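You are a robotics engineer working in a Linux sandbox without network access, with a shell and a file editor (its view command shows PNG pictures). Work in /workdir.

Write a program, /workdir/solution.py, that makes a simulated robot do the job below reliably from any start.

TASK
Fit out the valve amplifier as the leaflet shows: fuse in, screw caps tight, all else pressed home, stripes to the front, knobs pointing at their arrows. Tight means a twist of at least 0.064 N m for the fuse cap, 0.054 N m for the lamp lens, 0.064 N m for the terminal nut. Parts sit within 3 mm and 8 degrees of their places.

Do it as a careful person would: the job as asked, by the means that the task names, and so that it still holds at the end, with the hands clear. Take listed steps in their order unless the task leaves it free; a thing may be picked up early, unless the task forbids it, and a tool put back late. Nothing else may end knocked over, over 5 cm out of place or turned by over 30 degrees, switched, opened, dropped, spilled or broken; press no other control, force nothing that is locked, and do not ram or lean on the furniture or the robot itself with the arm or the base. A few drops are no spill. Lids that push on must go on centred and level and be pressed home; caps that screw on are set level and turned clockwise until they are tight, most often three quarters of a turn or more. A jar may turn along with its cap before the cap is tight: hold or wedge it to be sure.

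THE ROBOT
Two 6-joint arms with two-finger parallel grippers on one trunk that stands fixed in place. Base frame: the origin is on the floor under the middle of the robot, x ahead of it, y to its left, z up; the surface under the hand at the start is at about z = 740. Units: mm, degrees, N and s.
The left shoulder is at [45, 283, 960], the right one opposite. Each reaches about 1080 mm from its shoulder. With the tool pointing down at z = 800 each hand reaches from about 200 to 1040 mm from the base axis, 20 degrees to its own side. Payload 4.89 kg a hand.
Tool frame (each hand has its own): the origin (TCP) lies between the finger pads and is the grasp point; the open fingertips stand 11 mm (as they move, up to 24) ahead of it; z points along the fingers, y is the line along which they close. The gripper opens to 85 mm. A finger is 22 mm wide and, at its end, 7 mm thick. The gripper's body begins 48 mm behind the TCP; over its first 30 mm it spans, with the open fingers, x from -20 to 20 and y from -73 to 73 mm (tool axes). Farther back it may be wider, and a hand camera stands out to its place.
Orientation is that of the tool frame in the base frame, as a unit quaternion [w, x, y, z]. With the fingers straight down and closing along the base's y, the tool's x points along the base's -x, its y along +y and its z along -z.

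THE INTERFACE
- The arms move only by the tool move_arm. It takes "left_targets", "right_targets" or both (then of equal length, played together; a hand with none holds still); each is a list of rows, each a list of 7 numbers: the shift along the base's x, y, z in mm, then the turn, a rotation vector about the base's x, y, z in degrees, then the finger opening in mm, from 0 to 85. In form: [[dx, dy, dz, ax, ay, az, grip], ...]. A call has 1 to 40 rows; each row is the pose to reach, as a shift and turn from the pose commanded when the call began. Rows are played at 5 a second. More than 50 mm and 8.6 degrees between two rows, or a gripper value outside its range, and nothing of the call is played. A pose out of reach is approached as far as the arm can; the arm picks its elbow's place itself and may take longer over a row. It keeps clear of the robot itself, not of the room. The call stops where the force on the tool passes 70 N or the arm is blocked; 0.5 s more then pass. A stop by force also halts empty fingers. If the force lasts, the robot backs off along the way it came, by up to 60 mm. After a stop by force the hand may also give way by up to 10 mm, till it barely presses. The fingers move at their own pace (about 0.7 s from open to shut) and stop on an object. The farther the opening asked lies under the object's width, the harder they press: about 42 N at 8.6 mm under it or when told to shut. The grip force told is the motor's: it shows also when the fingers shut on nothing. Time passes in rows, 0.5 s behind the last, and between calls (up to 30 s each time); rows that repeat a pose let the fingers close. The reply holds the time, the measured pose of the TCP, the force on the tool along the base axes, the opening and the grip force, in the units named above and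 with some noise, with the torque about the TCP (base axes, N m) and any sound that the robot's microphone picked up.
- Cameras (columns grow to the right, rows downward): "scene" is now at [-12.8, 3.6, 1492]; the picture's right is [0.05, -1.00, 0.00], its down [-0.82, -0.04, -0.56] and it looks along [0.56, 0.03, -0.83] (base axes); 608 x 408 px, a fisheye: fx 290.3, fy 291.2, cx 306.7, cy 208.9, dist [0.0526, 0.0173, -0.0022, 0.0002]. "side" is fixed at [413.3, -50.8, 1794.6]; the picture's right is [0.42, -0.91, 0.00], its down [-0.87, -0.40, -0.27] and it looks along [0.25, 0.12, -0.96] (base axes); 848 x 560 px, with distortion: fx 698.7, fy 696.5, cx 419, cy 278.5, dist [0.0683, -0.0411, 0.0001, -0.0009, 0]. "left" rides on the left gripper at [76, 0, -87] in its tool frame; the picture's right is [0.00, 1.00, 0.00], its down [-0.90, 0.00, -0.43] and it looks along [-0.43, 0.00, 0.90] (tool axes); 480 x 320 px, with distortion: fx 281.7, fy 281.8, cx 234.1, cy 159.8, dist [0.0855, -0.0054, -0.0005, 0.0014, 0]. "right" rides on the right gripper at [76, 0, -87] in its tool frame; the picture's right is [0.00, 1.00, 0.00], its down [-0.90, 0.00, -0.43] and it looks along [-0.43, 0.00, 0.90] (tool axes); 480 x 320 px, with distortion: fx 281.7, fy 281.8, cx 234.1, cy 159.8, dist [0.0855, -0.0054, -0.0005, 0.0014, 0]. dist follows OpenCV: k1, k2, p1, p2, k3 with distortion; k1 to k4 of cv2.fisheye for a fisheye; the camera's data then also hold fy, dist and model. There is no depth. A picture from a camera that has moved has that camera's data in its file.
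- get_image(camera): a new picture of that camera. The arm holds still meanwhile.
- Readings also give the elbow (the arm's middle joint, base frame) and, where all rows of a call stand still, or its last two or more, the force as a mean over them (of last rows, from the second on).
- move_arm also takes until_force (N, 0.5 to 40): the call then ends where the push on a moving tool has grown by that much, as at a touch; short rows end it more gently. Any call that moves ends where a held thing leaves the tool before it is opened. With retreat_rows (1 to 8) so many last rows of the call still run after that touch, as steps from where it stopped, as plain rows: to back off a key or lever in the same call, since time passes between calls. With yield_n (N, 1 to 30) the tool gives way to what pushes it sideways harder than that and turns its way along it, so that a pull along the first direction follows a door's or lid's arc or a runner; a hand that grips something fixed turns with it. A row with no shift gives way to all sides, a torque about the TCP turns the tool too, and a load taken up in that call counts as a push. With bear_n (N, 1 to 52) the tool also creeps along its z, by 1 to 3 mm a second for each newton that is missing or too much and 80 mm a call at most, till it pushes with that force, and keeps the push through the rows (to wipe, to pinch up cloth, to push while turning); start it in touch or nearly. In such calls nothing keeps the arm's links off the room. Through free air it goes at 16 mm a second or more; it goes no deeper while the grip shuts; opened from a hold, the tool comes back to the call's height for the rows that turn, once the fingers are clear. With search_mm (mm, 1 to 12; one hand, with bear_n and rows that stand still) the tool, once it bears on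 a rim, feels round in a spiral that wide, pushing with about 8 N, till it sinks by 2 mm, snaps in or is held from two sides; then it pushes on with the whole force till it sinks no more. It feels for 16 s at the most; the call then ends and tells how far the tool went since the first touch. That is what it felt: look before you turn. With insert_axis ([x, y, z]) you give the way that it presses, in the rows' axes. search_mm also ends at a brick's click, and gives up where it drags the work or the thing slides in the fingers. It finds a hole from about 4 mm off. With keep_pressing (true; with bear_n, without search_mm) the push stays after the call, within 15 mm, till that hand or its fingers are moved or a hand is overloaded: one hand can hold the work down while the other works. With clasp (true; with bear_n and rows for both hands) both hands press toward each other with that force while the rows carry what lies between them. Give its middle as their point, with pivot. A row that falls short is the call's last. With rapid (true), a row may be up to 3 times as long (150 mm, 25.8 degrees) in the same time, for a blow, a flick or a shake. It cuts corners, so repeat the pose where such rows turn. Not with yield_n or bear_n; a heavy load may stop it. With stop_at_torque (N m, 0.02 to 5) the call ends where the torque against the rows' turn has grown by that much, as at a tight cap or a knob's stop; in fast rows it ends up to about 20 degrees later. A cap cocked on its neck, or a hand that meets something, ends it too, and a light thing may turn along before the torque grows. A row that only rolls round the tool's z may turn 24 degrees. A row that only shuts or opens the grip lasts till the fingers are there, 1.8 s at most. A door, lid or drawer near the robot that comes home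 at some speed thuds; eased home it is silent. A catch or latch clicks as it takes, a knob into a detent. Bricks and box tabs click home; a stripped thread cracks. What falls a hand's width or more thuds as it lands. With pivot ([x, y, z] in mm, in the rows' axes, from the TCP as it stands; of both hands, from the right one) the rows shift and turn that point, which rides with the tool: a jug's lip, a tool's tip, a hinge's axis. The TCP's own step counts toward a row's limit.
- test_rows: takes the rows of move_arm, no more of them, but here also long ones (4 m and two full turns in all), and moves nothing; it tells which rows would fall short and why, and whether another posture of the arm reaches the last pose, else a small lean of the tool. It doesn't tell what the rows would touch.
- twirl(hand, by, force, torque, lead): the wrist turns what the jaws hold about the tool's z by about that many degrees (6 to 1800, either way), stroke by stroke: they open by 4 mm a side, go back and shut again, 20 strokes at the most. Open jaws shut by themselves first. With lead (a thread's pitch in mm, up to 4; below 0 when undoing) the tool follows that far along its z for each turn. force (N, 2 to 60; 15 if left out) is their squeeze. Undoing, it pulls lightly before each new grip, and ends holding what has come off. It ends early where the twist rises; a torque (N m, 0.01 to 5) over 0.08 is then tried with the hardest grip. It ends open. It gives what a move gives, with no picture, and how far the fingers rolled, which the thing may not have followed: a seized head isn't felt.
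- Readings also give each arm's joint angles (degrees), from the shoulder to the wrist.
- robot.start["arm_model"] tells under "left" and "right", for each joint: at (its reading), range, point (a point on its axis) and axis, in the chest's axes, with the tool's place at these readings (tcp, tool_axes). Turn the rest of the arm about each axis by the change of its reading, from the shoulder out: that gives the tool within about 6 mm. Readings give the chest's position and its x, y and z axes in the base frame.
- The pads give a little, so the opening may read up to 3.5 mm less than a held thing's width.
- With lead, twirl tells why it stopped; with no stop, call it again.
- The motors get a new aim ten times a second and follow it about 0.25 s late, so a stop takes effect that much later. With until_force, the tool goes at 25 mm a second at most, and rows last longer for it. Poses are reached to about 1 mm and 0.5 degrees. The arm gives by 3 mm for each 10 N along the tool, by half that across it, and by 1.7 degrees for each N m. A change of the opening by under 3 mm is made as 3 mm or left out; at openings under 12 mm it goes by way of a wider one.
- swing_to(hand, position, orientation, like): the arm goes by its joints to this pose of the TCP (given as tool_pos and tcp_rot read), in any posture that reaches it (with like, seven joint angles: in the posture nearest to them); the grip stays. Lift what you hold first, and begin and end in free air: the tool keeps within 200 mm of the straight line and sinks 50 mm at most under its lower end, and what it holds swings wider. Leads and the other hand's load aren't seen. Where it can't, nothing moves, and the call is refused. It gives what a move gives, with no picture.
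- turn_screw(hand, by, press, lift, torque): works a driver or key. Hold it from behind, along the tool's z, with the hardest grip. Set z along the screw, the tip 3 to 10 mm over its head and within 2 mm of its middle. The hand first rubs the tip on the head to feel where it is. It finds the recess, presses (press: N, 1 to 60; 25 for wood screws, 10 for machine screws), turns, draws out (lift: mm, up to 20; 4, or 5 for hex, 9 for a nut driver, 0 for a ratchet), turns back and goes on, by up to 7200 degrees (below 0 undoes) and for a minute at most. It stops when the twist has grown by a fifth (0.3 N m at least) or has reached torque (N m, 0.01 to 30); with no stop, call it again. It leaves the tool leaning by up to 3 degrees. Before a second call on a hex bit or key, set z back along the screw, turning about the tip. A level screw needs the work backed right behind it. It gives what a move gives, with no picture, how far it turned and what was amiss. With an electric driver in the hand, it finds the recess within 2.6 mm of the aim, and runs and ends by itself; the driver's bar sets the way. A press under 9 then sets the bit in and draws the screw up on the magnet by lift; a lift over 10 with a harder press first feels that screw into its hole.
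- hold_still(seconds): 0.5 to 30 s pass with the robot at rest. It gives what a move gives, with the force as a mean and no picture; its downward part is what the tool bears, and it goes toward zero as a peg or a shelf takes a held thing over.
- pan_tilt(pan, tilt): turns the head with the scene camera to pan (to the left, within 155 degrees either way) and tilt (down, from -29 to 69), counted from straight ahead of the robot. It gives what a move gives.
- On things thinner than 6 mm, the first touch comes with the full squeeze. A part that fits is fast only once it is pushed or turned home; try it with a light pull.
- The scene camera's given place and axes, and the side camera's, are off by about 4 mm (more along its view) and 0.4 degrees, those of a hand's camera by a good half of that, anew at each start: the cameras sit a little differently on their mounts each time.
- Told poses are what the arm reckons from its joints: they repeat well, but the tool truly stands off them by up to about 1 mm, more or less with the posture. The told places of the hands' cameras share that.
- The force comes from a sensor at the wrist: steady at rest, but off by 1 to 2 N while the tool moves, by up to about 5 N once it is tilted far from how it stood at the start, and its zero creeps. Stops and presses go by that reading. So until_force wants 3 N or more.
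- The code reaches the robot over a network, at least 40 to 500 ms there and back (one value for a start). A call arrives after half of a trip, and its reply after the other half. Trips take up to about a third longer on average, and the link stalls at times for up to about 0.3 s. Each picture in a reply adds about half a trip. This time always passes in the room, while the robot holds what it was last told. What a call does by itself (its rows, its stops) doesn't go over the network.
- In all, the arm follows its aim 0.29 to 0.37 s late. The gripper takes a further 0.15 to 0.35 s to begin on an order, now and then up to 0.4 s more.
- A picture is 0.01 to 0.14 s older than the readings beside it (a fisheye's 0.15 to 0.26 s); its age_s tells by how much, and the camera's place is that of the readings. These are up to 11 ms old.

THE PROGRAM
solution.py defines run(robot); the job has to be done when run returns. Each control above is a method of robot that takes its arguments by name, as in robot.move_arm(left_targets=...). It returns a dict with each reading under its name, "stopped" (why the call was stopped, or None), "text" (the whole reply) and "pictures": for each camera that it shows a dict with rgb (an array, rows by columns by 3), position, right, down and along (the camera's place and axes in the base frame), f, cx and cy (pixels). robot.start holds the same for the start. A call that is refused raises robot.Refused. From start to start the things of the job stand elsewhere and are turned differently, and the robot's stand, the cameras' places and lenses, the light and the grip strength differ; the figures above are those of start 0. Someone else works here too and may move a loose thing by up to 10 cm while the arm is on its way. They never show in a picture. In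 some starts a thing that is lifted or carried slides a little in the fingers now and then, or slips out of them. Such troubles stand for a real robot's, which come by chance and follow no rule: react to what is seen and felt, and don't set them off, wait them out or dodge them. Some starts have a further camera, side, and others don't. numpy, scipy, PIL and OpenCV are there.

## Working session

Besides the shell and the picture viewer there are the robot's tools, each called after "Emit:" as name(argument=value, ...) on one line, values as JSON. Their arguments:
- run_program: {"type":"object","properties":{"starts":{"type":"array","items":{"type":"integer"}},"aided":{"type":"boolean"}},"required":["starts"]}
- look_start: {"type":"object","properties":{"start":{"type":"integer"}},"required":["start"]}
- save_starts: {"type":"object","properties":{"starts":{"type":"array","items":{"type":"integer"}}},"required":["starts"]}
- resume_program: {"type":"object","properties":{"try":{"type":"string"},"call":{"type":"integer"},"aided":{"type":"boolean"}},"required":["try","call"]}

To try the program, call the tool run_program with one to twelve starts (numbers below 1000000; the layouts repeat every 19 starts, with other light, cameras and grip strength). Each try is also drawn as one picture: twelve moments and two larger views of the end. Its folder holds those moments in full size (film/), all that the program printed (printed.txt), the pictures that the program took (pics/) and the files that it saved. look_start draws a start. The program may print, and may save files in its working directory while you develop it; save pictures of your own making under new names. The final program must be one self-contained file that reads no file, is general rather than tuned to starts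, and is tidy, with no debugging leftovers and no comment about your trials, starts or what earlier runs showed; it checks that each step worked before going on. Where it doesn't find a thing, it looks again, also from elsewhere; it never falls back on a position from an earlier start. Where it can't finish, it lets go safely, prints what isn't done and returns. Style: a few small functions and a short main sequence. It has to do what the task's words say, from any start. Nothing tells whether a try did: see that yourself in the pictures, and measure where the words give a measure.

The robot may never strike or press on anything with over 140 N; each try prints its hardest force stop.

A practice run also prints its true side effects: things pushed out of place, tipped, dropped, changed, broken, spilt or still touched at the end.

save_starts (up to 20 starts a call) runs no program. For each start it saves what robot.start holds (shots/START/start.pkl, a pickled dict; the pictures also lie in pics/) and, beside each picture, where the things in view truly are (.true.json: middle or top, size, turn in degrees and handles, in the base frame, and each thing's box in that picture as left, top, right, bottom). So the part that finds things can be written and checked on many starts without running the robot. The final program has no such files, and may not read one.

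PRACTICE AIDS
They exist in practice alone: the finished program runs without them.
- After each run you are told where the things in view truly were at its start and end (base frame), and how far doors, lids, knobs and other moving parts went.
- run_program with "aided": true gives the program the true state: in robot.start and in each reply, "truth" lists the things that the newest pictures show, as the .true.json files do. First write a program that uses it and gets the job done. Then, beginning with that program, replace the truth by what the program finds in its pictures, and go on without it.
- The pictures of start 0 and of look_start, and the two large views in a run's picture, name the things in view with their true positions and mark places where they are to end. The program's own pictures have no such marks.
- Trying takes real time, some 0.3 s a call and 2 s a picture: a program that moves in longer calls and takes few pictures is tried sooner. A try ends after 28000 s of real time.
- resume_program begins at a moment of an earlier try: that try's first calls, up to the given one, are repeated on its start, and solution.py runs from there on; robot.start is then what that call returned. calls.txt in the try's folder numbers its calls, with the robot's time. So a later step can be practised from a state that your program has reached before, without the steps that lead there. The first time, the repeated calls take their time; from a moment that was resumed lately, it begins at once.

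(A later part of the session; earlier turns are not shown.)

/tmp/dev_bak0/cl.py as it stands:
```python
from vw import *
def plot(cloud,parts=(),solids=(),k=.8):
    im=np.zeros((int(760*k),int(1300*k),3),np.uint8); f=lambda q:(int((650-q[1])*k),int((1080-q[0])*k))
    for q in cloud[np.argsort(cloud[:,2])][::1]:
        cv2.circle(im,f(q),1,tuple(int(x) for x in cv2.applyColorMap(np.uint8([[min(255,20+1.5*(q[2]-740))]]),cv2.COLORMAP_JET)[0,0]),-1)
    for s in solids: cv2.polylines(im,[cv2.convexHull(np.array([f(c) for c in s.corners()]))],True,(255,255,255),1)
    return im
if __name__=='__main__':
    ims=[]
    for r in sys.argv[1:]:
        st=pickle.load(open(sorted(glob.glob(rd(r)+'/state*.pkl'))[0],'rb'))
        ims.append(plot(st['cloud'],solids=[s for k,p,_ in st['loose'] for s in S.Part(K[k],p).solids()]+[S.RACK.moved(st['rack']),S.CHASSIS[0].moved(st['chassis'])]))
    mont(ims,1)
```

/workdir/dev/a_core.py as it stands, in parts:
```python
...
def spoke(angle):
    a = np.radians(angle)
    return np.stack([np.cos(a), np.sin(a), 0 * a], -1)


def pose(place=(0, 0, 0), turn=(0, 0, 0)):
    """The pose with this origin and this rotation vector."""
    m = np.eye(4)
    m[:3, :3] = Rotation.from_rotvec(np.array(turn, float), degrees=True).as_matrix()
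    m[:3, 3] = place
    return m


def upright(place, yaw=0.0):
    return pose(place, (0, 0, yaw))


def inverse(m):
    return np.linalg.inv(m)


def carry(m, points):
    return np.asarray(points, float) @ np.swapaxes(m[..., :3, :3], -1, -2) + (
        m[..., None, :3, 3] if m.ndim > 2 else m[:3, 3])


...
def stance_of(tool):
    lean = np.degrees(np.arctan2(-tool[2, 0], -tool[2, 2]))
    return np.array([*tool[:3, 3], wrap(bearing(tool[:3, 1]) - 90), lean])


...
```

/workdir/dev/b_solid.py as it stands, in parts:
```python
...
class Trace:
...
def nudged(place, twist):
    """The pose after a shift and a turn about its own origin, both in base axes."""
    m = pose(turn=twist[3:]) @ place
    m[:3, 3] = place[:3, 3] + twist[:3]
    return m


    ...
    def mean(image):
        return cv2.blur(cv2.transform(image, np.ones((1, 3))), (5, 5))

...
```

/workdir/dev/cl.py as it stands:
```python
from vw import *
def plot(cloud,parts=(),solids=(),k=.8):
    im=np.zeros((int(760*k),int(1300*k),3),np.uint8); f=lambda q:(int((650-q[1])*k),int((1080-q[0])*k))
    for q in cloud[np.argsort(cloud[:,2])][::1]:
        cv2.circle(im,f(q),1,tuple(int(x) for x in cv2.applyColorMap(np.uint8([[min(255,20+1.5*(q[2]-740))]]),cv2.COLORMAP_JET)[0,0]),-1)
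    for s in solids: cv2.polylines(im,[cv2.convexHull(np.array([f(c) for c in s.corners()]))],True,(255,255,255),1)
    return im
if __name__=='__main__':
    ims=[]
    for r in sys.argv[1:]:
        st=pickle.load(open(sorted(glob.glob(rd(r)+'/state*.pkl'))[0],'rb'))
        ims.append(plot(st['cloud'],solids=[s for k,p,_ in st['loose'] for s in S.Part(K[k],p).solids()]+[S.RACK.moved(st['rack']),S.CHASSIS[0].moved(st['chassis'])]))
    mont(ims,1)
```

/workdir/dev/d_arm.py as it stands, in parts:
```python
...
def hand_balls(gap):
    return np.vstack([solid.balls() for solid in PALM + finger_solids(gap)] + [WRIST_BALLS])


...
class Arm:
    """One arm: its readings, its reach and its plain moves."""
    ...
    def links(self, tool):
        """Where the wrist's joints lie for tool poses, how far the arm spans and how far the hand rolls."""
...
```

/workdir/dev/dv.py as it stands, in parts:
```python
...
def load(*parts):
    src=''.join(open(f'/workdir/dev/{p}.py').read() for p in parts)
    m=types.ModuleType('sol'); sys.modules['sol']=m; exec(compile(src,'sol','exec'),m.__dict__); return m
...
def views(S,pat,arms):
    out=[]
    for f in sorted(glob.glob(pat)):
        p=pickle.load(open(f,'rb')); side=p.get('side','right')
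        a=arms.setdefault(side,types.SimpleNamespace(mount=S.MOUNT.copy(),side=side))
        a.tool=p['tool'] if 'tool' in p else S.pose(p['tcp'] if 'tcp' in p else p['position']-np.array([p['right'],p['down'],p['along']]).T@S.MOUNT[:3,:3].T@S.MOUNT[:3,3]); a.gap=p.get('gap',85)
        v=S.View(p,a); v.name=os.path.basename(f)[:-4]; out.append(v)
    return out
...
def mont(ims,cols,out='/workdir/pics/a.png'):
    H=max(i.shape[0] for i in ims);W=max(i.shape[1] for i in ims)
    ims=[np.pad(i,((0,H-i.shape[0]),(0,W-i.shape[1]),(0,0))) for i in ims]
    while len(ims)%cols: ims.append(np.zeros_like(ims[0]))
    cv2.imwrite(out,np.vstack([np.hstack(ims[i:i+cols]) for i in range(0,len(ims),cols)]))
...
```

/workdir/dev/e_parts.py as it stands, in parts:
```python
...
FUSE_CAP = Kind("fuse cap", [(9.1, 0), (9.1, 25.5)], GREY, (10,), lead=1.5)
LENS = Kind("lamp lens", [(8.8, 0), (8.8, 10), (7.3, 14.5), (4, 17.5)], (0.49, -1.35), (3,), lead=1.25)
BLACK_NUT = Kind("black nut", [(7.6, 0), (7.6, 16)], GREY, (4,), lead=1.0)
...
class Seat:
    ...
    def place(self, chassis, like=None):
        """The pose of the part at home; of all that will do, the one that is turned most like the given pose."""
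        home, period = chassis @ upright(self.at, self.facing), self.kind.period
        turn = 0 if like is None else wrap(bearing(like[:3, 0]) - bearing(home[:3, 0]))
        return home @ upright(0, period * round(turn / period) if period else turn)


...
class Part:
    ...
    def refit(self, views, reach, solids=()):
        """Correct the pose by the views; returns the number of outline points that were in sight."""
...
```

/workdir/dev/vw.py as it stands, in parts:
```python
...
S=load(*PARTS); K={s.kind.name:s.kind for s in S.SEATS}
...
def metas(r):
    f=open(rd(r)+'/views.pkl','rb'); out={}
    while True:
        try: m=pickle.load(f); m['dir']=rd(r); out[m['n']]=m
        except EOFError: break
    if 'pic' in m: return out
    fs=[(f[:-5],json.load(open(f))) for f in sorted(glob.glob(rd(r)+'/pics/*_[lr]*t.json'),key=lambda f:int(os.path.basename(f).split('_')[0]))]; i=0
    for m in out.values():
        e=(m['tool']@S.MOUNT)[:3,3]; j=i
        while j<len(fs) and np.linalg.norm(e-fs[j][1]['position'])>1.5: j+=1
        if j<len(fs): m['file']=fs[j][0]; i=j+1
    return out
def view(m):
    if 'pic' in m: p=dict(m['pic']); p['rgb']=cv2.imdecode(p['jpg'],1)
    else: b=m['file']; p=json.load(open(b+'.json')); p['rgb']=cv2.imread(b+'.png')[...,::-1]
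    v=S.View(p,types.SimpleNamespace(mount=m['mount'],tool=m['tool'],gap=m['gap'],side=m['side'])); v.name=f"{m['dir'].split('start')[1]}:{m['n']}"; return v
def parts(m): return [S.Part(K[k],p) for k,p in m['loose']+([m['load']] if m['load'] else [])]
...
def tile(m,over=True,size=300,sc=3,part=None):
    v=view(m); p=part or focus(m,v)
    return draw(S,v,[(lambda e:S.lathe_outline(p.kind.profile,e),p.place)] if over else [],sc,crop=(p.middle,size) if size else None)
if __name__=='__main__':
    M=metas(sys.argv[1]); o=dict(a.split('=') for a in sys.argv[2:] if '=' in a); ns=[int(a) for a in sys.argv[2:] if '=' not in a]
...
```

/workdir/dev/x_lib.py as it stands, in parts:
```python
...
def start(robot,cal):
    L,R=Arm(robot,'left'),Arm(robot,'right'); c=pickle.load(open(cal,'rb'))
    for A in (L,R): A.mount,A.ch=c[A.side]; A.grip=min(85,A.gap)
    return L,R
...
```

```bash
cd /workdir/runs; for s in 38 39 40 41 46 52 56; do echo "== $s"; awk '/fill ====/{k=$5" "$6; printf "\n%s: ", k} /HELD/{match($0,/\| err \[[^]]*\] dyaw [-0-9]* tilt [0-9]*/); printf "<%s> ", substr($0,RSTART+6,RLENGTH-6)} /install/{i=1} /fill ====/{i=0} i&&/sink ->/{printf "%s/%s ", $5,$6} /heard/{printf "%s ", $4} /is_caught/{printf "c%s ", $6} /search/{printf "S "} /twirl/{printf "tw%s ", $4}' 025_start$s/log.txt | sed 's/  */ /g; s/dyaw //; s/ tilt /,/' | cut -c1-150 | grep -E "^(0|1|3|5|8|9|10|11|14|15|16) "; done
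```

```text
== 38
0 fuse: <[ 0.2 0.4 -0.1] 1,0> -0.3/F5 -0.4/F4 
1 fuse: <[-0.4 0.7 0.7] 20,1> 3.1/F5 tw689.0 tw0.0 0.7/F4 
3 black: <> 5.7/F5 tw1030.0 tw900.0 tw207.0 tw1.0 1.4/F4 
5 knob: <[-0.9 1.2 -0.5] -0,0> 10.9/F5 c0.8 S snap 0.1/F18 1.2/F25 
8 capacitor: <[0.1 0.2 0.2] 0,1> 4.6/F9 2.9/F18 snap -0.5/F25 
9 capacitor: <[ 0.3 0.8 -11.5] 180,180> -0.3/F9 -0.3/F18 10.2/F25 
9 capacitor: <[ 0. 1.4 -11.1] 180,179> 0.5/F9 0.4/F18 
10 driver: <[-0.6 0.8 -0. ] 1,0> 9.4/F9 c8.2 snap -0.0/F18 0.2/F25 
11 driver: <[ 0.4 -0.9 0.4] 1,0> 4.6/F9 snap -0.8/F18 -0.9/F25 
== 39
0 fuse: <[-0.5 0.1 -0.4] -0,1> -1.3/F5 -1.6/F4 
1 fuse: <[-0.6 -0.9 -0.1] 78,1> 2.7/F5 tw713.0 tw0.0 0.2/F4 
3 black: <> 5.9/F5 tw1050.0 tw900.0 tw206.0 tw6.0 1.1/F4 
5 knob: <[-0.3 0.1 -1. ] -0,0> 0.9/F5 0.9/F18 snap 0.9/F25 
8 capacitor: <[-0.2 -0.1 -0.1] -0,1> 5.2/F9 4.0/F18 snap -0.4/F25 
9 capacitor: 
9 capacitor: <[ 0.4 -0.1 -0.3] -0,1> 6.1/F9 snap 0.7/F18 0.2/F25 
10 driver: <[-3.6 -1.4 2.5] -0,0> 12.3/F9 c0.1 S snap 1.8/F18 -0.1/F25 
11 driver: <[ 0.5 -0.4 0.1] -0,1> 5.2/F9 snap -0.2/F18 -0.4/F25 
14 rectifier: <[-0. -0.6 -0.5] 0,0> 6.6/F9 4.1/F18 snap -0.2/F25 
15 output: <[-0.1 0. -0.4] -0,0> 7.5/F9 4.8/F18 snap 0.3/F25 
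16 output: <[ 0. -0.3 -0.4] 0,1> 6.3/F9 4.9/F18 snap 0.6/F25 
== 40
0 fuse: <[ 0.1 -0.2 -0.3] 0,1> 0.2/F5 -0.0/F4 
1 fuse: <[-0.6 0.3 -0.3] -29,0> 2.3/F5 tw709.0 tw1.0 -0.1/F4 
3 black: <> 12.9/F5 c0.6 S tw1050.0 tw900.0 tw203.0 tw1.0 1.2/F4 
5 knob: <[-0.8 -0.1 -0.8] -0,0> 0.6/F5 snap -0.4/F18 0.6/F25 
8 capacitor: <[0.8 1. 0.5] 1,0> 5.9/F9 snap 0.3/F18 0.3/F25 
9 capacitor: <[-0.6 0.8 -0.4] 0,0> 6.8/F9 snap 0.8/F18 0.2/F25 
10 driver: <[-0.5 0.1 0.2] 0,0> 6.0/F9 snap 0.6/F18 0.5/F25 
11 driver: <[ 0. -0.5 0.1] -0,0> 5.9/F9 snap 0.5/F18 0.2/F25 
== 41
0 fuse: <[ 0.3 0.1 -0.1] 0,1> 0.1/F5 -0.3/F4 
1 fuse: <[-0.6 -1.4 -0.2] 91,0> 6.4/F5 c3.4 tw915.0 tw1.0 0.6/F4 
3 black: <> 4.7/F5 tw1130.0 tw900.0 tw111.0 tw1.0 -0.5/F4 
5 knob: <[-0.1 0.5 -0.9] -2,1> 1.5/F5 snap 0.2/F18 1.1/F25 
8 capacitor: c0.3 S <[-0.3 3.4 14.5] -6,5> 25.0/F9 c0.1 S 21.6/F9 c0.2 S c-0.2 11.3/F9 c0.8 S -0.4/F9 -8.4/F18 -17.2/F25 
8 capacitor: <[ 0. -0. 0.2] -0,1> 5.2/F9 snap -0.2/F18 -0.4/F25 
9 capacitor: 
9 capacitor: <[0.2 0.7 1.1] 0,1> 6.8/F9 snap 1.5/F18 -0.1/F25 
10 driver: <[ 0.3 0.4 -0. ] -0,0> 5.3/F9 snap 0.0/F18 -0.5/F25 
11 driver: <[0.6 0.3 0. ] 0,0> 5.4/F9 snap -0.3/F18 -0.5/F25 
14 rectifier: <[ 0.1 -0.6 -0.5] 0,1> 6.5/F9 4.6/F18 snap 0.3/F25 
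15 output: <[ 0.2 -0.2 9.1] 0,1> 15.5/F9 c6.9 snap 8.5/F18 -0.2/F25 
16 output: <[-0.2 0.7 0.3] -1,0> 6.5/F9 3.8/F18 snap -0.9/F25 -0.0/F4 -0.4/F4 
== 46
0 fuse: <[0.2 0.6 0.4] -0,0> 17.0/F5 c-0.3 S -0.1/F4 
1 fuse: <[-0.1 0. -0.3] 14,0> 2.7/F5 tw705.0 tw1.0 0.4/F4 
3 black: <> 5.5/F5 tw1070.0 tw900.0 tw126.0 tw0.0 1.2/F4 
5 knob: <[ 0.5 -1.3 0.1] -2,0> 8.3/F5 c3.1 snap -1.4/F18 0.1/F25 
8 capacitor: <[0.3 0.4 0.4] -0,1> 5.2/F9 snap -0.1/F18 0.6/F25 
9 capacitor: <[0.6 0.2 0.3] -0,0> 5.0/F9 snap -0.2/F18 0.3/F25 
10 driver: <[0.3 0.2 0.1] -0,0> 6.7/F9 snap 0.1/F18 0.5/F25 
11 driver: <[ 0.6 0. -0.1] -0,0> 5.1/F9 snap -0.4/F18 -0.3/F25 
14 rectifier: <[ 1.2 -0.8 -0.2] -0,0> 6.0/F9 3.1/F18 snap -0.0/F25 
15 output: <[-0.1 -0.1 0.2] -0,0> 6.3/F9 4.0/F18 snap 0.2/F25 
16 output: <[-0.6 -0.2 -0.2] 1,0> 7.6/F9 4.3/F18 snap 0.5/F25 
== 52
0 fuse: <[ 0.6 -0.3 0.7] 0,0> 0.2/F5 0.0/F4 
1 fuse: <[ 0.4 -0.2 0. ] -28,0> 2.8/F5 tw694.0 tw0.0 0.3/F4 
3 black: <> 5.7/F5 tw1140.0 tw900.0 tw109.0 tw1.0 1.4/F4 
5 knob: <[ 0.4 -0.4 -0.4] -1,0> 10.1/F5 c0.3 S snap -0.7/F18 0.7/F25 
8 capacitor: <[-0.4 -0.7 -0.2] 1,0> 4.6/F9 snap -0.4/F18 -0.2/F25 
9 capacitor: <[-0.3 -0.1 0.7] 0,0> 5.0/F9 snap -0.3/F18 -0.4/F25 
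10 driver: <[-0.4 -0.2 0.1] 0,0> 5.1/F9 snap 0.1/F18 0.1/F25 
11 driver: <[ 0.4 -0. 0.1] -0,1> 4.6/F9 snap -0.7/F18 -0.6/F25 
14 rectifier: <[-0.2 0.2 0.2] -0,0> 6.2/F9 4.5/F18 snap 0.2/F25 
15 output: <[-0.2 -0. 0.9] -0,0> 6.0/F9 3.6/F18 snap -0.2/F25 
16 output: <[ 0. 0.1 -0.1] -0,0> 7.0/F9 4.3/F18 snap 0.1/F25 
== 56
0 fuse: <[-0.2 0.4 -0.3] 0,1> 0.4/F5 0.5/F4 
1 fuse: <[ 0.2 0.1 -0. ] -26,1> 2.5/F5 tw695.0 tw0.0 -0.3/F4 
3 black: <> 7.0/F5 tw1050.0 tw900.0 tw185.0 tw0.0 2.0/F4 
5 knob: <[ 0.6 -0.4 -0.7] 0,0> 9.8/F5 c5.3 snap -0.4/F18 0.4/F25 
8 capacitor: <[ 0.2 0.4 -0.3] 0,0> 5.3/F9 snap 0.1/F18 0.3/F25 
9 capacitor: c-0.1 S c-0.5 S 
9 capacitor: <[0.3 0.5 1.4] 1,0> 6.9/F9 snap 1.3/F18 0.3/F25 
10 driver: <[ 0.3 -0.4 -0.4] 0,0> 5.7/F9 snap 0.3/F18 0.5/F25 
11 driver: <[ 0.2 -0.5 -0. ] -0,0> 5.7/F9 snap 0.4/F18 0.3/F25 
14 rectifier: <[ 0.1 0.5 -0.1] -0,0> 11.8/F9 c0.7 S 11.9/F9 c0.3 S 13.0/F9 c0.3 S 11.7/F9 c-0.1 S -1.6/F5 
14 rectifier: <[-1.1 1.2 -0.2] -0,1> 7.7/F9 4.8/F18 5.0/F25 
```

```bash
cd /workdir/runs; grep -v "merit\|end_shade" 025_start41/log.txt | awk '$1>=371 && $1<=424' | cut -c1-200; cd ../dev; rm -f ../pics/a.png; python cl.py 25:39; python - <<'EOF'
import cv2,numpy as np
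a=cv2.imread('/workdir/pics/a.png'); b=cv2.imread('/workdir/shots/1/pics/000_scene.png'); b=cv2.resize(b,None,fx=1.7,fy=1.7,interpolation=cv2.INTER_CUBIC)
W=max(a.shape[1],b.shape[1]); cv2.imwrite('/workdir/pics/a.png',np.vstack([np.pad(i,((0,0),(0,W-i.shape[1]),(0,0))) for i in (a,b)]))
EOF
```

```text
 371   1028     sink -> 0.7 F25 [576.8  52.9 833.2 -44.8   0.1] [-0.7, -0.6, 1.4]
 372   1029  fill =========== 8 capacitor real 658 cpu 39
 372   1029   find_bottom 
 380   1044    refit -> capacitor [495.5 205.2 753.4] L93 q0.54 | err [  1.5 -10.8  -0.6] yaw -177 tilt 90 n178
 380   1044   find_bottom -> capacitor [494.8 216.1 753.4] L-87 q0.51 | err [ 0.8  0.1 -0.6] yaw -177 tilt 90
 380   1044   pick_up left [496.  197.1 768.6 -86.6 -25. ] w27 o34 c21.3 to [602.3 375.  760. ]
 388   1062    refit -> capacitor [494.3 216.8 753.4] L-87 q0.47 | err [ 0.3  0.8 -0.6] yaw -177 tilt 90 n70
 392   1069   set_down [594.  387.5 800.6 -56.6  65. ]
 397   1079    sink -> 11.3 F5 [594.3 388.3 811.9 -56.7  64.5] [-0.4, 1.3, 0.1]
 400   1083    is_caught -> False 0.3 [-0.5  1.1 -0.5] [-0.1  1.  -0.5]
 401   1097    search l [595.8, 385.4, 802.4] [0.0, 0.2, 1.3]  it sank and bears again, or is held from two sides [[2.5, -2.5, -8.8]]
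 403   1100   find_mark 
 408   1108    refit -> capacitor [600.5 378.8 781.4] S-61 q0.25 | err [ 0.5 -0.2  0.4] dyaw 77 tilt 0 n89
 408   1108    mark_in -> 0.44 -80.8
 408   1108   pick_up left [600.6 378.5 808.6 -36.6   0. ] w27 o41 c10.0 to [698.8 145.9 790.2]
 413   1116    refit -> capacitor [598.8 382.1 781.4] S-142 q0.30 | err [-1.2  3.1  0.4] dyaw -4 tilt 0 n80
 413   1116    mark_in -> 0.00 -20.0
 413   1116   pick_up left [598.9 381.8 808.6 -36.6   0. ] w27 o41 c10.0 to [698.8 145.9 790.2]
 415   1117    refit -> capacitor [599.  381.8 781.4] S-142 q0.29 | err [-1.   2.8  0.4] dyaw -4 tilt 0 n82
 415   1117    mark_in -> 0.00 -180.0
 419   1125   install 
 424   1131    refit_chassis -> [ 0.  -0.5 -0.4] 0.0 q0.78 n67 err [ 0.3 -0. ] HELD capacitor [699.7 143.4 838.5] S-180 q0.51 | err [-0.3  3.4 14.5] dyaw -6 tilt 5 gap 26.4
 424   1131    mark_in -> 0.00 -180.0
```

View /workdir/pics/a.png

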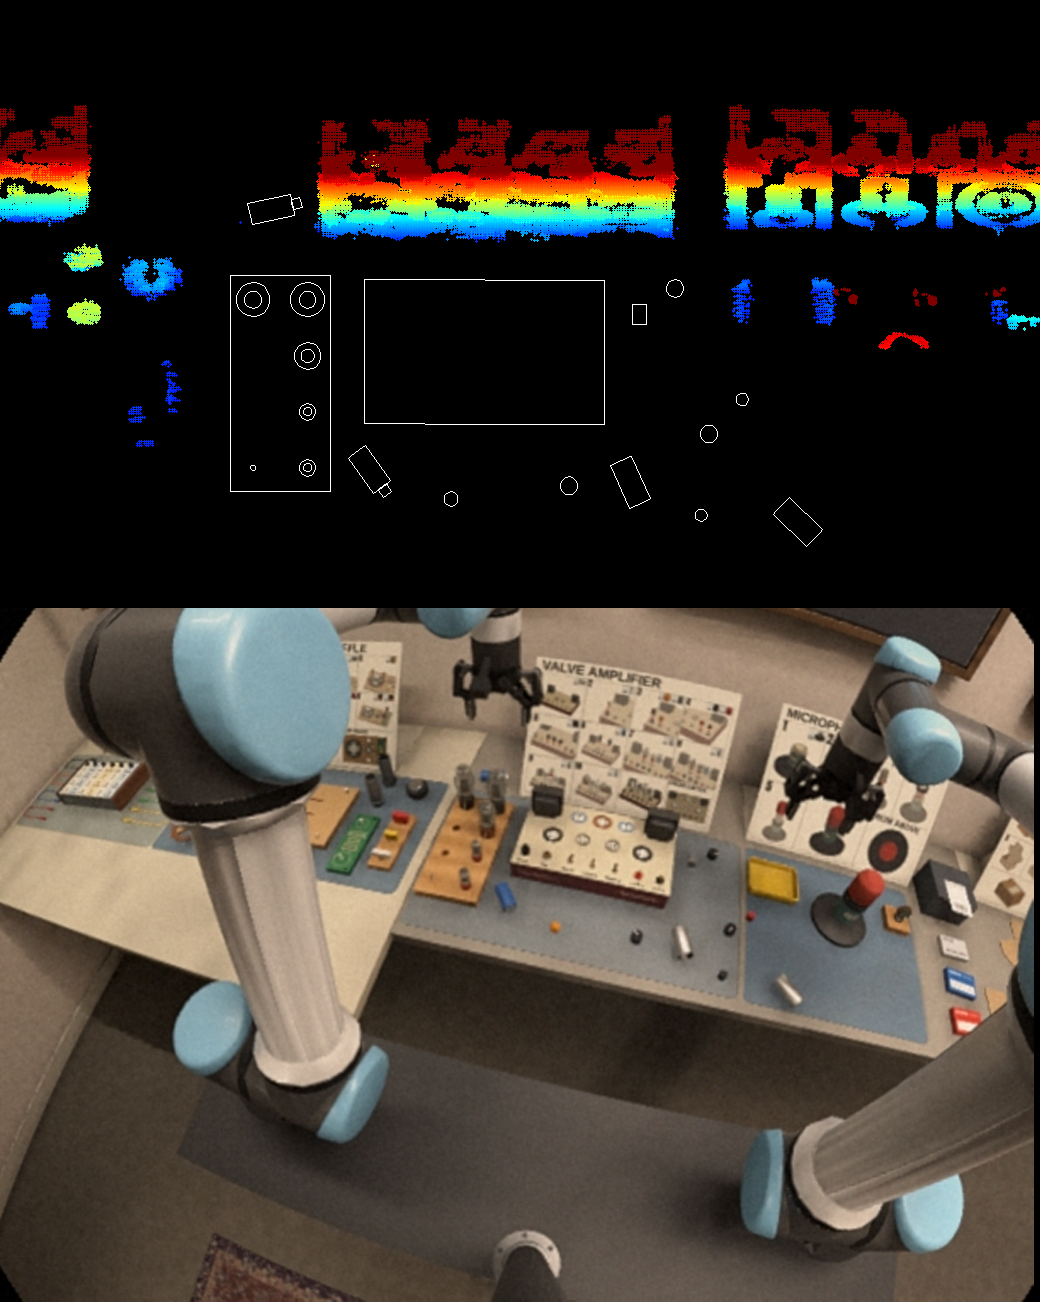

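```bash
cd /workdir/dev; cat > t30.py <<'EOF'
from vw import *
rob=types.SimpleNamespace(start=pickle.load(open('/workdir/shots/0/start.pkl','rb'))); A=S.Arm(rob,'left')
for p,q in (([808.7,347.4,940.6],[-0.211,-0.227,0.95,-0.05]),([825.8,381.1,943.4],[-0.142,0.001,0.99,0.0])):
    t=S.pose(p,S.Rotation.from_quat(q[1:]+q[:1]).as_rotvec(degrees=True)); b=S.hand_balls(40)
    print(S.stance_of(t),t[:3,3]-242*t[:3,2],A.links(t)[0].round().tolist(),(S.carry(t,b[:,:3])[:,0]+b[:,3]).max())
for r in sorted(glob.glob('/workdir/runs/025_*')):
    st=pickle.load(open(sorted(glob.glob(r+'/state*.pkl'))[0],'rb')); c=st['cloud']; h=c[c[:,2]>900]
    print(r[-2:],st['rack'][:2,3],np.percentile(c[:,0],[90,99,99.8]),len(h),np.percentile(h[:,0],[5,50,90,99]),np.percentile(h[:,2],[50,90,99]), np.polyfit(h[:,2]-740,h[:,0],1))
EOF
python t30.py; python - <<'EOF'
import cv2,numpy as np,glob
ims=[cv2.imread(f'/workdir/shots/{s}/pics/000_side.png') for s in (0,1,3,2)]
print([None if i is None else i.shape for i in ims])
ims=[cv2.imread(f'/workdir/runs/025_start39/film.png')]
print(ims[0].shape)
EOF
ls ../runs/025_start39/film
```

```text
[808.7  347.4  940.6   26.87 -25.03] [ 900.13  393.52 1159.87] [[809.0, 382.0, 1200.0], [801.0, 448.0, 1200.0], [792.0, 515.0, 1200.0]] 960.1284001798113
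[825.8  381.1  943.4   -0.11 -16.33] [ 893.82  381.03 1175.64] [[798.0, 370.0, 1204.0], [791.0, 437.0, 1204.0], [783.0, 503.0, 1204.0]] 953.8226939860936
38 [699.67 300.87] [ 987.96 1032.59 1040.29] 5930 [ 977.87 1006.42 1031.17 1041.33] [ 951.42  993.67 1002.25] [  0.52 897.91]
39 [600.21 299.49] [887.14 928.63 939.75] 9814 [871.05 890.34 923.48 940.6 ] [ 920.75  983.92 1056.95] [ -0.05 901.25]
40 [650.16 150.58] [938.36 990.15 996.32] 5942 [936.74 962.18 989.87 997.93] [ 946.74  993.56 1001.34] [  0.58 841.84]
41 [567.67 340.58] [890.28 937.54 944.56] 7521 [880.61 897.58 933.7  945.75] [ 921.89  990.51 1051.71] [  0.04 892.03]
46 [650.08 249.95] [938.62 987.96 994.25] 5895 [935.45 958.65 987.24 996.06] [ 945.16  993.77 1004.22] [  0.37 881.25]
52 [650.44 299.8 ] [ 944.75  992.53 1000.67] 6476 [ 934.09  964.95  991.26 1001.21] [ 947.91  994.56 1041.04] [  0.24 912.06]
53 [599.37 200.04] [889.16 935.07 942.13] 8195 [877.98 898.32 931.88 943.79] [ 929.26  991.33 1056.38] [ -0.08 913.94]
56 [750.39 250.23] [1057.93 1088.87 1093.77] 7603 [1033.1  1063.69 1086.22 1093.89] [ 955.83  994.56 1002.67] [  0.56 942.5 ]
[(560, 848, 3), (560, 848, 3), (560, 848, 3), (560, 848, 3)]
(1000, 1280, 3)
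00_0s.png
01_49s.png
02_88s.png
03_147s.png
04_223s.png
05_353s.png
06_570s.png
07_1002s.png
08_1173s.png
09_1442s.png
10_1688s.png
11_2018s.png
```

```bash
cd /workdir/runs; grep -h "HELD" 02[0-5]_*/log.txt | sed 's/.*HELD //' | awk -F'[][]' '{split($4,e," "); if (e[1]^2+e[2]^2>3 || e[3]^2>3) print}' | cut -c1-140; echo; grep -v "merit\|end_shade" 025_start39/log.txt | awk '/= 10 driver/{f=1} f' | head -9 | cut -c1-200; cd ../dev; rm -f ../pics/a.png; python vw.py 25:41 408 413 415 424 over=1 size=420 sc=2.5 cols=4; cp ../pics/a.png /tmp/a1.png; python vw.py 25:41 408 413 415 424 over=0 size=420 sc=2.5 cols=4; python -c "
import cv2,numpy as np; cv2.imwrite('/workdir/pics/a.png',np.vstack([cv2.imread('/tmp/a1.png'),cv2.imread('/workdir/pics/a.png')]))"
```

```text
capacitor [796.9  -3.6 834.8] S-180 q0.61 | err [-1.1 -0.6 16.8] dyaw 0 tilt 0 gap 26.2
driver valve [735.6  15.5 832.2] S90 q0.00 | err [-1.4 -1.5 -0.8] dyaw 0 tilt 0 gap 20.5
rectifier [654.2  46.4 852.8] S9 q0.00 | err [ 0.2 -0.6  6.8] dyaw 0 tilt 0 gap 30.7
output valve [728.6 -30.4 862.8] S9 q0.00 | err [ 0.6 -1.4  9.8] dyaw 0 tilt 1 gap 41.2
capacitor [686.3 -10.2 838.5] S164 q0.60 | err [  0.3   0.8 -11.5] dyaw 180 tilt 180 gap 26.2
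capacitor [687.   -9.6 837.9] S164 q0.61 | err [  0.    1.4 -11.1] dyaw 180 tilt 179 gap 26.2
driver valve [636.4  73.6 836.5] S90 q0.00 | err [-3.6 -1.4  2.5] dyaw -0 tilt 0 gap 20.0
capacitor [699.7 143.4 838.5] S-180 q0.51 | err [-0.3  3.4 14.5] dyaw -6 tilt 5 gap 26.4
output valve [637.2 183.8 867.1] S-180 q0.00 | err [ 0.2 -0.2  9.1] dyaw 0 tilt 1 gap 41.1

 568   1485  fill =========== 10 driver valve real 894 cpu 64
 568   1485   pick_up left [495.2 265.6 806.  465.    0. ] w21 o35 c6.0 to [636.5  73.5 790. ]
 573   1496    refit -> driver valve [495.7 262.3 780. ] S180 q0.33 | err [ 0.7 -3.7 -0. ] dyaw -0 tilt 0 n128
 573   1496   pick_up left [495.7 262.3 806.  465.    0. ] w21 o35 c6.0 to [636.5  73.5 790. ]
 575   1498    refit -> driver valve [495.  265.8 780. ] S180 q0.34 | err [-0.  -0.2 -0. ] dyaw -0 tilt 0 n128
 575   1498   pick_up left [495.  265.8 806.  465.    0. ] w21 o35 c6.0 to [636.5  73.5 790. ]
 577   1500    refit -> driver valve [496.1 262.3 780. ] S180 q0.31 | err [ 1.1 -3.7 -0. ] dyaw -0 tilt 0 n128
 577   1500   pick_up left [496.1 262.3 806.  465.    0. ] w21 o35 c6.0 to [636.5  73.5 790. ]
 579   1502    refit -> driver valve [494.9 265.8 780. ] S180 q0.35 | err [-0.1 -0.2 -0. ] dyaw -0 tilt 0 n128
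```

View /workdir/pics/a.png

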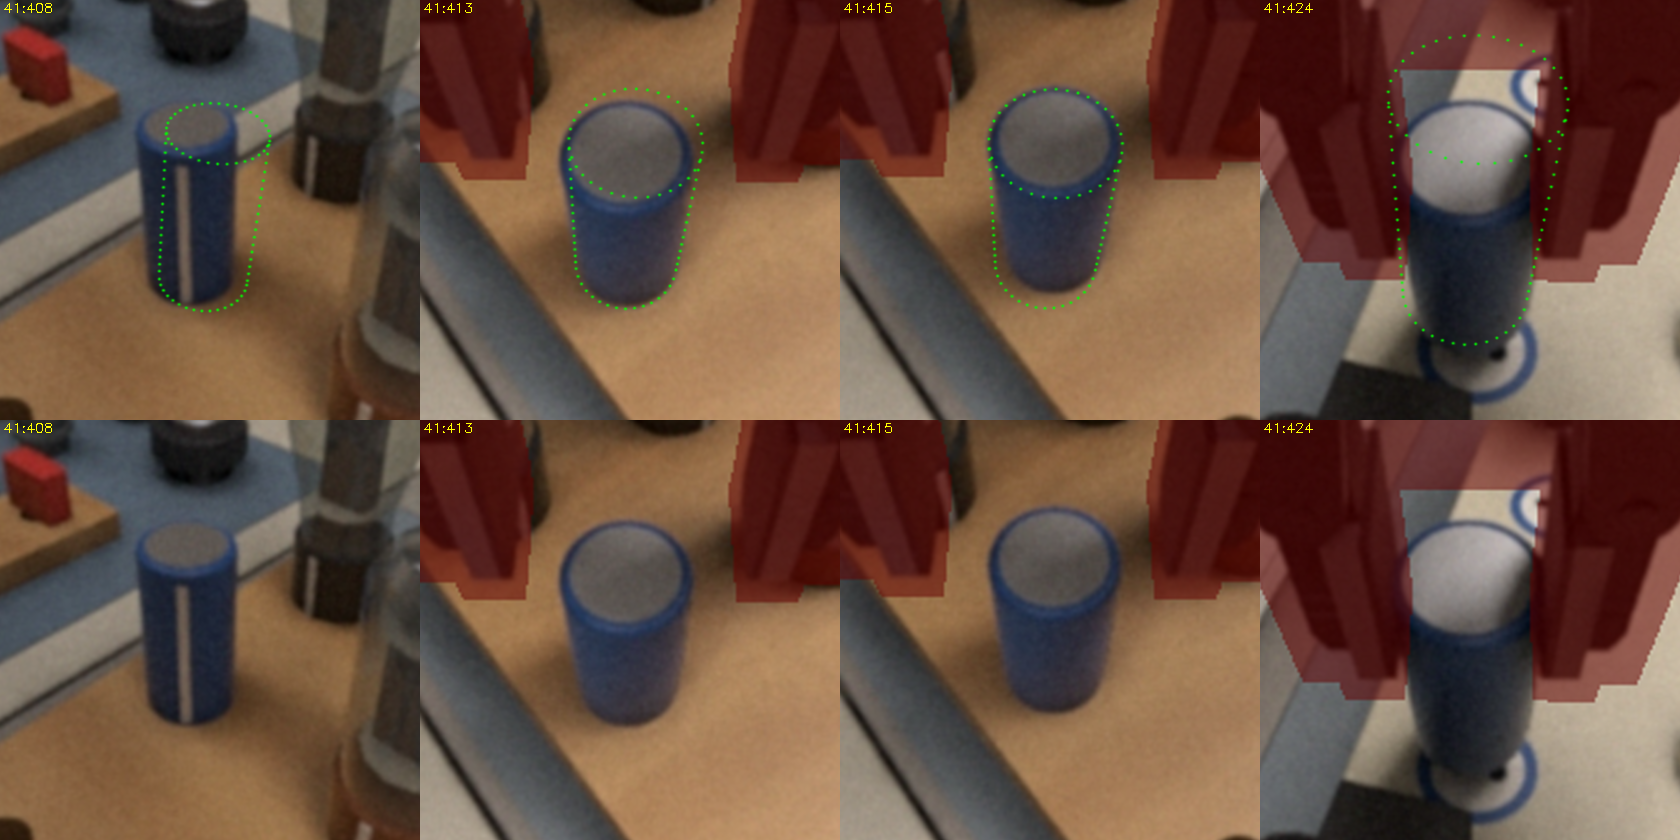

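```bash
cd /workdir/dev; cat > t31.py <<'EOF'
from vw import *
ims=[]; 
for r in sorted(glob.glob('/workdir/runs/025_*')):
    seen=set()
    for m in metas(r).values():
        if m['tag']!='pick_up': continue
        v=view(m); p=min(parts(m),key=lambda p:np.linalg.norm(S.carry(S.inverse(m['tool']),p.middle)[:2]))
        if p.kind.name not in sys.argv[1] or p.kind.name=='fuse cap' or len(seen)>=int(sys.argv[2]): continue
        seen.add(m['n']); t=min(m['truth'],key=lambda t:np.linalg.norm(t['centre']-p.middle)); p.place[:2,3]=t['centre'][:2]
        ims.append(tile(m,0,260,3,p)); ims.append(tile(m,1,260,3,p))
mont(ims[:24],6)
EOF
rm -f ../pics/a.png; python t31.py "driver valve" 2
```

```text
(no output)
```

View /workdir/pics/a.png

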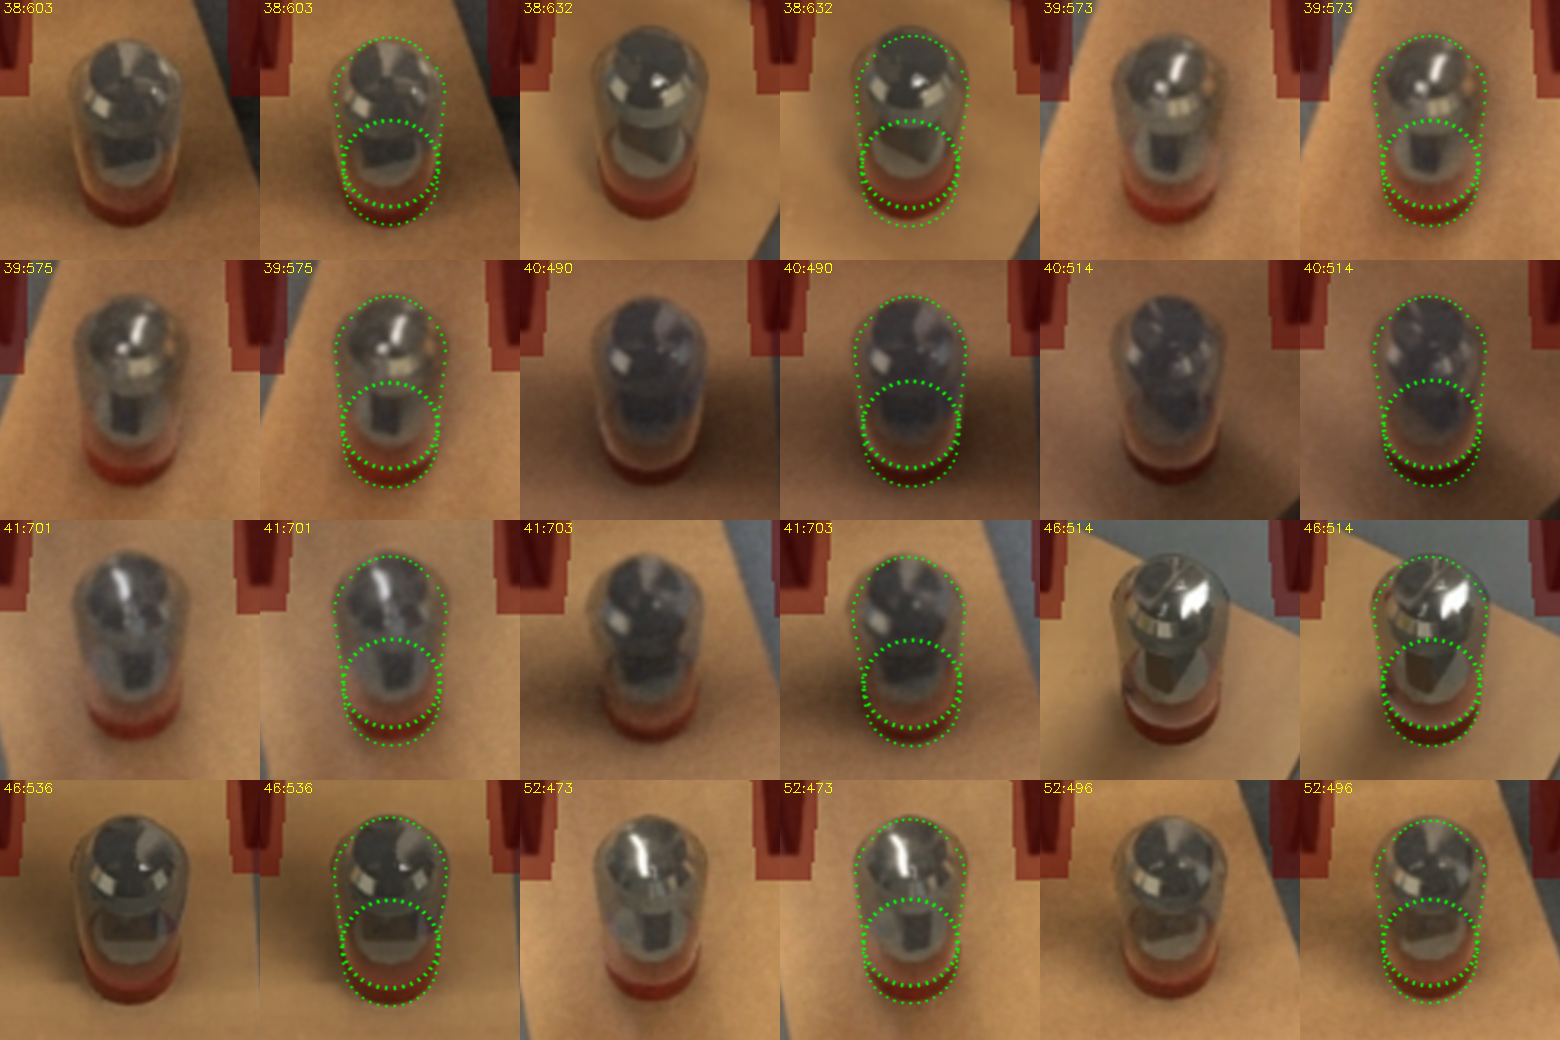

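```bash
cd /workdir/dev; cat > t32.py <<'EOF'
from vw import *
def data():
    D={}
    for r in sorted(glob.glob('/workdir/runs/02[35-9]_*')+glob.glob('/workdir/runs/03*')):
        if not os.path.exists(r+'/views.pkl'): continue
        for m in metas(r).values():
            if m['tag']!='pick_up' or not m['truth']: continue
            p=min(parts(m),key=lambda p:np.linalg.norm(S.carry(S.inverse(m['tool']),p.middle)[:2]))
            if p.lies: continue
            t=min(m['truth'],key=lambda t:np.linalg.norm(t['centre']-p.middle))
            if np.linalg.norm((t['centre']-p.middle)[:2])>8 or t['tilt']>5: continue
            p.place=S.upright([*t['centre'][:2],p.place[2,3]],0); D.setdefault(p.kind.name,[]).append((m,p))
    return D
def ev(l,prof=None,n=3):
    E=[];Q=[]; rng=np.random.default_rng(0)
    for m,p in l:
        if 'v' not in m: m['v']=view(m)
        k=S.replace(p.kind,profile=prof) if prof else p.kind
        if p.kind is S.FUSE: k=p.kind
        for i in range(n):
            q=S.Part(k,S.nudged(p.place,np.r_[rng.uniform(-3.5,3.5,2),0,0,0,0])); q.refit([m['v']],6)
            h=S.stance_of(m['tool'])[3]; d=(q.place-p.place)[:3,3]; E.append([d@S.spoke(h),d@S.spoke(h+90)]); Q.append(q.quality)
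    E=np.array(E); ok=np.linalg.norm(E,axis=1)<2.2
    return f'n{len(l)} bad {(~ok).sum()} mean {E[ok].mean(0)} sd {E[ok].std(0)} q {np.min(Q):.2f} {np.median(Q):.2f}'
if __name__=='__main__':
    D=data()
    for k,l in D.items(): print(k,ev(l))
    for k,ps in {'driver valve':[[(10.2,0),(9.9,40),(7,47),(3,50)],[(10,0),(10,40),(7,47),(3,50)],[(10,0),(10,39),(7,46),(3,49)]],
      'rectifier':[[(16.7,0),(16.7,21),(16,26),(16,72),(12,81),(5,86)],[(16.5,0),(16,72),(12,81),(5,86)]],
      'output valve':[[(16.7,0),(16.7,26),(21.3,65),(20,76),(13,92),(11,103),(4,108)]],
      'lamp lens':[[(8.8,0),(8.8,9),(7.3,13.5),(4,16.5)],[(8.8,0),(8.8,11),(7.3,15.5),(4,18.5)]]}.items():
        for p in ps: print(k,p,ev(D[k],p))
EOF
python t32.py
```

```text
capacitor n21 bad 0 mean [-0.25 -0.02] sd [0.46 0.5 ] q 0.40 0.51
driver valve n27 bad 2 mean [ 0.16 -0.1 ] sd [0.54 0.59] q 0.32 0.42
screening can n16 bad 0 mean [-0.28  0.02] sd [0.33 0.44] q 0.31 0.51
rectifier n9 bad 6 mean [ 0.21 -0.5 ] sd [0.56 0.61] q 0.30 0.33
output valve n9 bad 0 mean [ 0.11 -0.1 ] sd [0.3  0.56] q 0.27 0.37
fuse n8 bad 0 mean [ 0.04 -0.  ] sd [0.32 0.36] q 0.36 0.67
fuse cap n7 bad 0 mean [-0.39  0.21] sd [0.46 0.28] q 0.37 0.43
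lamp lens n7 bad 0 mean [-0.52  0.23] sd [0.91 0.48] q 0.35 0.39
knob n21 bad 0 mean [ 0.17 -0.05] sd [0.6  0.44] q 0.38 0.49
driver valve [(10.2, 0), (9.9, 40), (7, 47), (3, 50)] n27 bad 0 mean [ 0.2  -0.14] sd [0.53 0.6 ] q 0.39 0.45
driver valve [(10, 0), (10, 40), (7, 47), (3, 50)] n27 bad 0 mean [-0.02 -0.14] sd [0.51 0.62] q 0.39 0.45
driver valve [(10, 0), (10, 39), (7, 46), (3, 49)] n27 bad 0 mean [ 0.02 -0.12] sd [0.53 0.58] q 0.31 0.43
rectifier [(16.7, 0), (16.7, 21), (16, 26), (16, 72), (12, 81), (5, 86)] n9 bad 0 mean [ 0.25 -0.48] sd [0.47 0.54] q 0.38 0.44
rectifier [(16.5, 0), (16, 72), (12, 81), (5, 86)] n9 bad 0 mean [ 0.02 -0.35] sd [0.49 0.57] q 0.37 0.42
output valve [(16.7, 0), (16.7, 26), (21.3, 65), (20, 76), (13, 92), (11, 103), (4, 108)] n9 bad 0 mean [ 0.13 -0.08] sd [0.23 0.52] q 0.35 0.46
lamp lens [(8.8, 0), (8.8, 9), (7.3, 13.5), (4, 16.5)] n7 bad 0 mean [0.02 0.25] sd [0.59 0.49] q 0.39 0.46
lamp lens [(8.8, 0), (8.8, 11), (7.3, 15.5), (4, 18.5)] n7 bad 8 mean [-0.41  0.47] sd [1.08 0.35] q 0.35 0.38
```

```bash
cd /workdir/runs; grep -v "merit\|end_shade" 025_start46/log.txt | awk '/= 5 knob/{f=1} /= 7 knob/{f=0} f' | cut -c1-200; for k in "1 fuse" "2 lamp" "3 black" "4 red" "[567] knob" "1[23] screening"; do echo -n "$k: "; cat 025_*/log.txt | awk -v k="= $k" '/fill ====/{on=($0~k)} on&&/press/{p=1} on&&p&&/sink ->/{printf "%s ", $5; p=0}'; echo; done; grep -h -A25 "inspect" 025_*/log.txt | grep -E "refit|sink" | awk '{printf "%s%s:", substr($5,1,3),""; for(i=1;i<=NF;i++) if($i~/^q0/) printf "%s ", $i; if ($3=="sink") printf "POKE "}' | fold -w 200
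```

```text
 251    899  fill =========== 5 knob real 584 cpu 30
 251    899   find_mark 
 256    912    refit -> knob [ 714.6 -255.7  748. ] S0 q0.51 | err [ 0.6 -0.7  0. ] dyaw 7 tilt 0 n58
 256    912    mark_in -> 1.40 -8.7
 256    912   pick_up right [ 714.6 -255.7  768.    36.3    0. ] w22 o36 c10.4 to [662.4  73.1 792.4]
 259    917    refit -> knob [ 714.4 -255.2  748. ] S-9 q0.52 | err [ 0.4 -0.2  0. ] dyaw -2 tilt 0 n60
 259    917    mark_in -> 1.33 4.3
 263    924   install 
 267    932    refit_chassis -> [-0.3  0.   1.5] -0.1 q0.85 n59 err [-0.2  0.2] HELD knob [662.5  72.7 828.1] S-69 q0.57 | err [ 0.5 -1.3  0.1] dyaw -2 tilt 0 gap 22.9
 267    932    mark_in -> 0.72 8.0
 269    937    sink -> 8.3 F5 [662.5  72.8 829.7 -32.4   0. ] [0.3, -0.3, -1.1]
 272    942    is_caught -> True 3.1 [-0.5 -3.4  0.9] [ 0.4 -0.3 -0.2]
 273    947    heard snap
 273    947    sink -> -1.4 F18 [662.7  72.3 820.  -32.4  -0.1] [-1.0, -1.4, 0.1]
 275    949    press 
 278    957     sink -> 0.1 F25 [662.7  73.8 833.9 -30.1  -0. ] [-0.1, -0.3, 1.5]
 279    958  fill =========== 6 knob real 621 cpu 31
 279    958   find_mark 
 284    967    refit -> knob [ 733.  -170.7  748. ] S0 q0.52 | err [-0.  -0.7  0. ] dyaw 3 tilt 0 n58
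 284    967    mark_in -> 1.45 -4.2
 284    967   pick_up right [ 733.  -170.7  768.    70.8    0. ] w22 o36 c11.2 to [623.1  58.2 792.4]
 289    977    refit -> knob [ 732.9 -169.6  748. ] S-4 q0.47 | err [-0.1  0.4  0. ] dyaw -1 tilt 0 n60
 289    977    mark_in -> 1.08 3.6
 293    984   install 
 297    992    refit_chassis -> [ 0.1 -0.7  1.1] -0.2 q0.86 n108 err [ 0.1 -0.5] HELD knob [623.5  57.7 827.9] S-69 q0.54 | err [ 1.5 -0.3 -0.1] dyaw -1 tilt 0 gap 22.5
 297    992    mark_in -> 0.61 2.2
 299    997    sink -> 9.0 F5 [623.4  57.7 829.8   5.4  -0.3] [2.6, -0.5, -1.4]
 302   1002    is_caught -> False 0.5 [-0.1 -0.6 -0.3] [-0.3 -0.1 -0.6]
 303   1009    search r [623.7, 57.2, 821.1] [1.5, 0.0, 1.4]  it sank and bears again, or is held from two sides [[0.1, -0.6, 0.1]]
 304   1012    heard snap
 304   1012    sink -> -0.9 F18 [623.9  57.6 819.9   5.4   0.3] [0.2, 0.1, 0.8]
 306   1015    press 
 309   1023     sink -> 0.6 F25 [623.9  58.  834.    0.3   0.3] [-0.7, -0.3, 2.0]
1 fuse: 0.7 0.2 -0.1 0.6 0.4 0.3 -0.3 
2 lamp: 0.8 0.7 0.5 0.1 0.6 0.9 0.4 
3 black: 1.4 1.1 1.2 -0.5 1.2 1.4 2.0 
4 red: 0.7 0.5 0.1 0.2 1.5 1.4 1.1 
[567] knob: 1.2 1.4 1.0 0.9 1.2 1.4 0.6 0.8 1.0 1.1 0.5 0.7 0.1 0.6 0.6 0.7 1.3 1.3 0.4 0.5 0.5 
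1[23] screening: -0.1 0.3 0.1 0.2 -0.1 0.2 -0.7 -0.4 0.5 -0.2 -0.2 -0.4 
fus:q0.54 lam:q0.43 bla:q0.47 red:q0.42 kno:q0.63 kno:q0.57 kno:q0.57 cap:q0.34 cap:q0.43 scr:q0.48 scr:q0.47 rec:q0.31 out:q0.30 out:q0.33 fus:q0.49 lam:q0.40 bla:q0.46 red:q0.41 kno:q0.62 kno:q0.54 
kno:q0.54 cap:q0.35 cap:q0.37 scr:q0.44 scr:q0.45 rec:q0.29 -0.:POKE out:q0.33 out:q0.30 -0.:POKE fus:q0.59 lam:q0.51 bla:q0.65 red:q0.56 kno:q0.71 kno:q0.68 kno:q0.67 cap:q0.64 cap:q0.63 scr:q0.58 sc
r:q0.65 rec:q0.47 out:q0.47 out:q0.42 fus:q0.45 lam:q0.60 bla:q0.56 red:q0.46 kno:q0.60 kno:q0.63 kno:q0.62 cap:q0.52 cap:q0.53 scr:q0.53 scr:q0.51 rec:q0.36 out:q0.37 out:q0.37 
```

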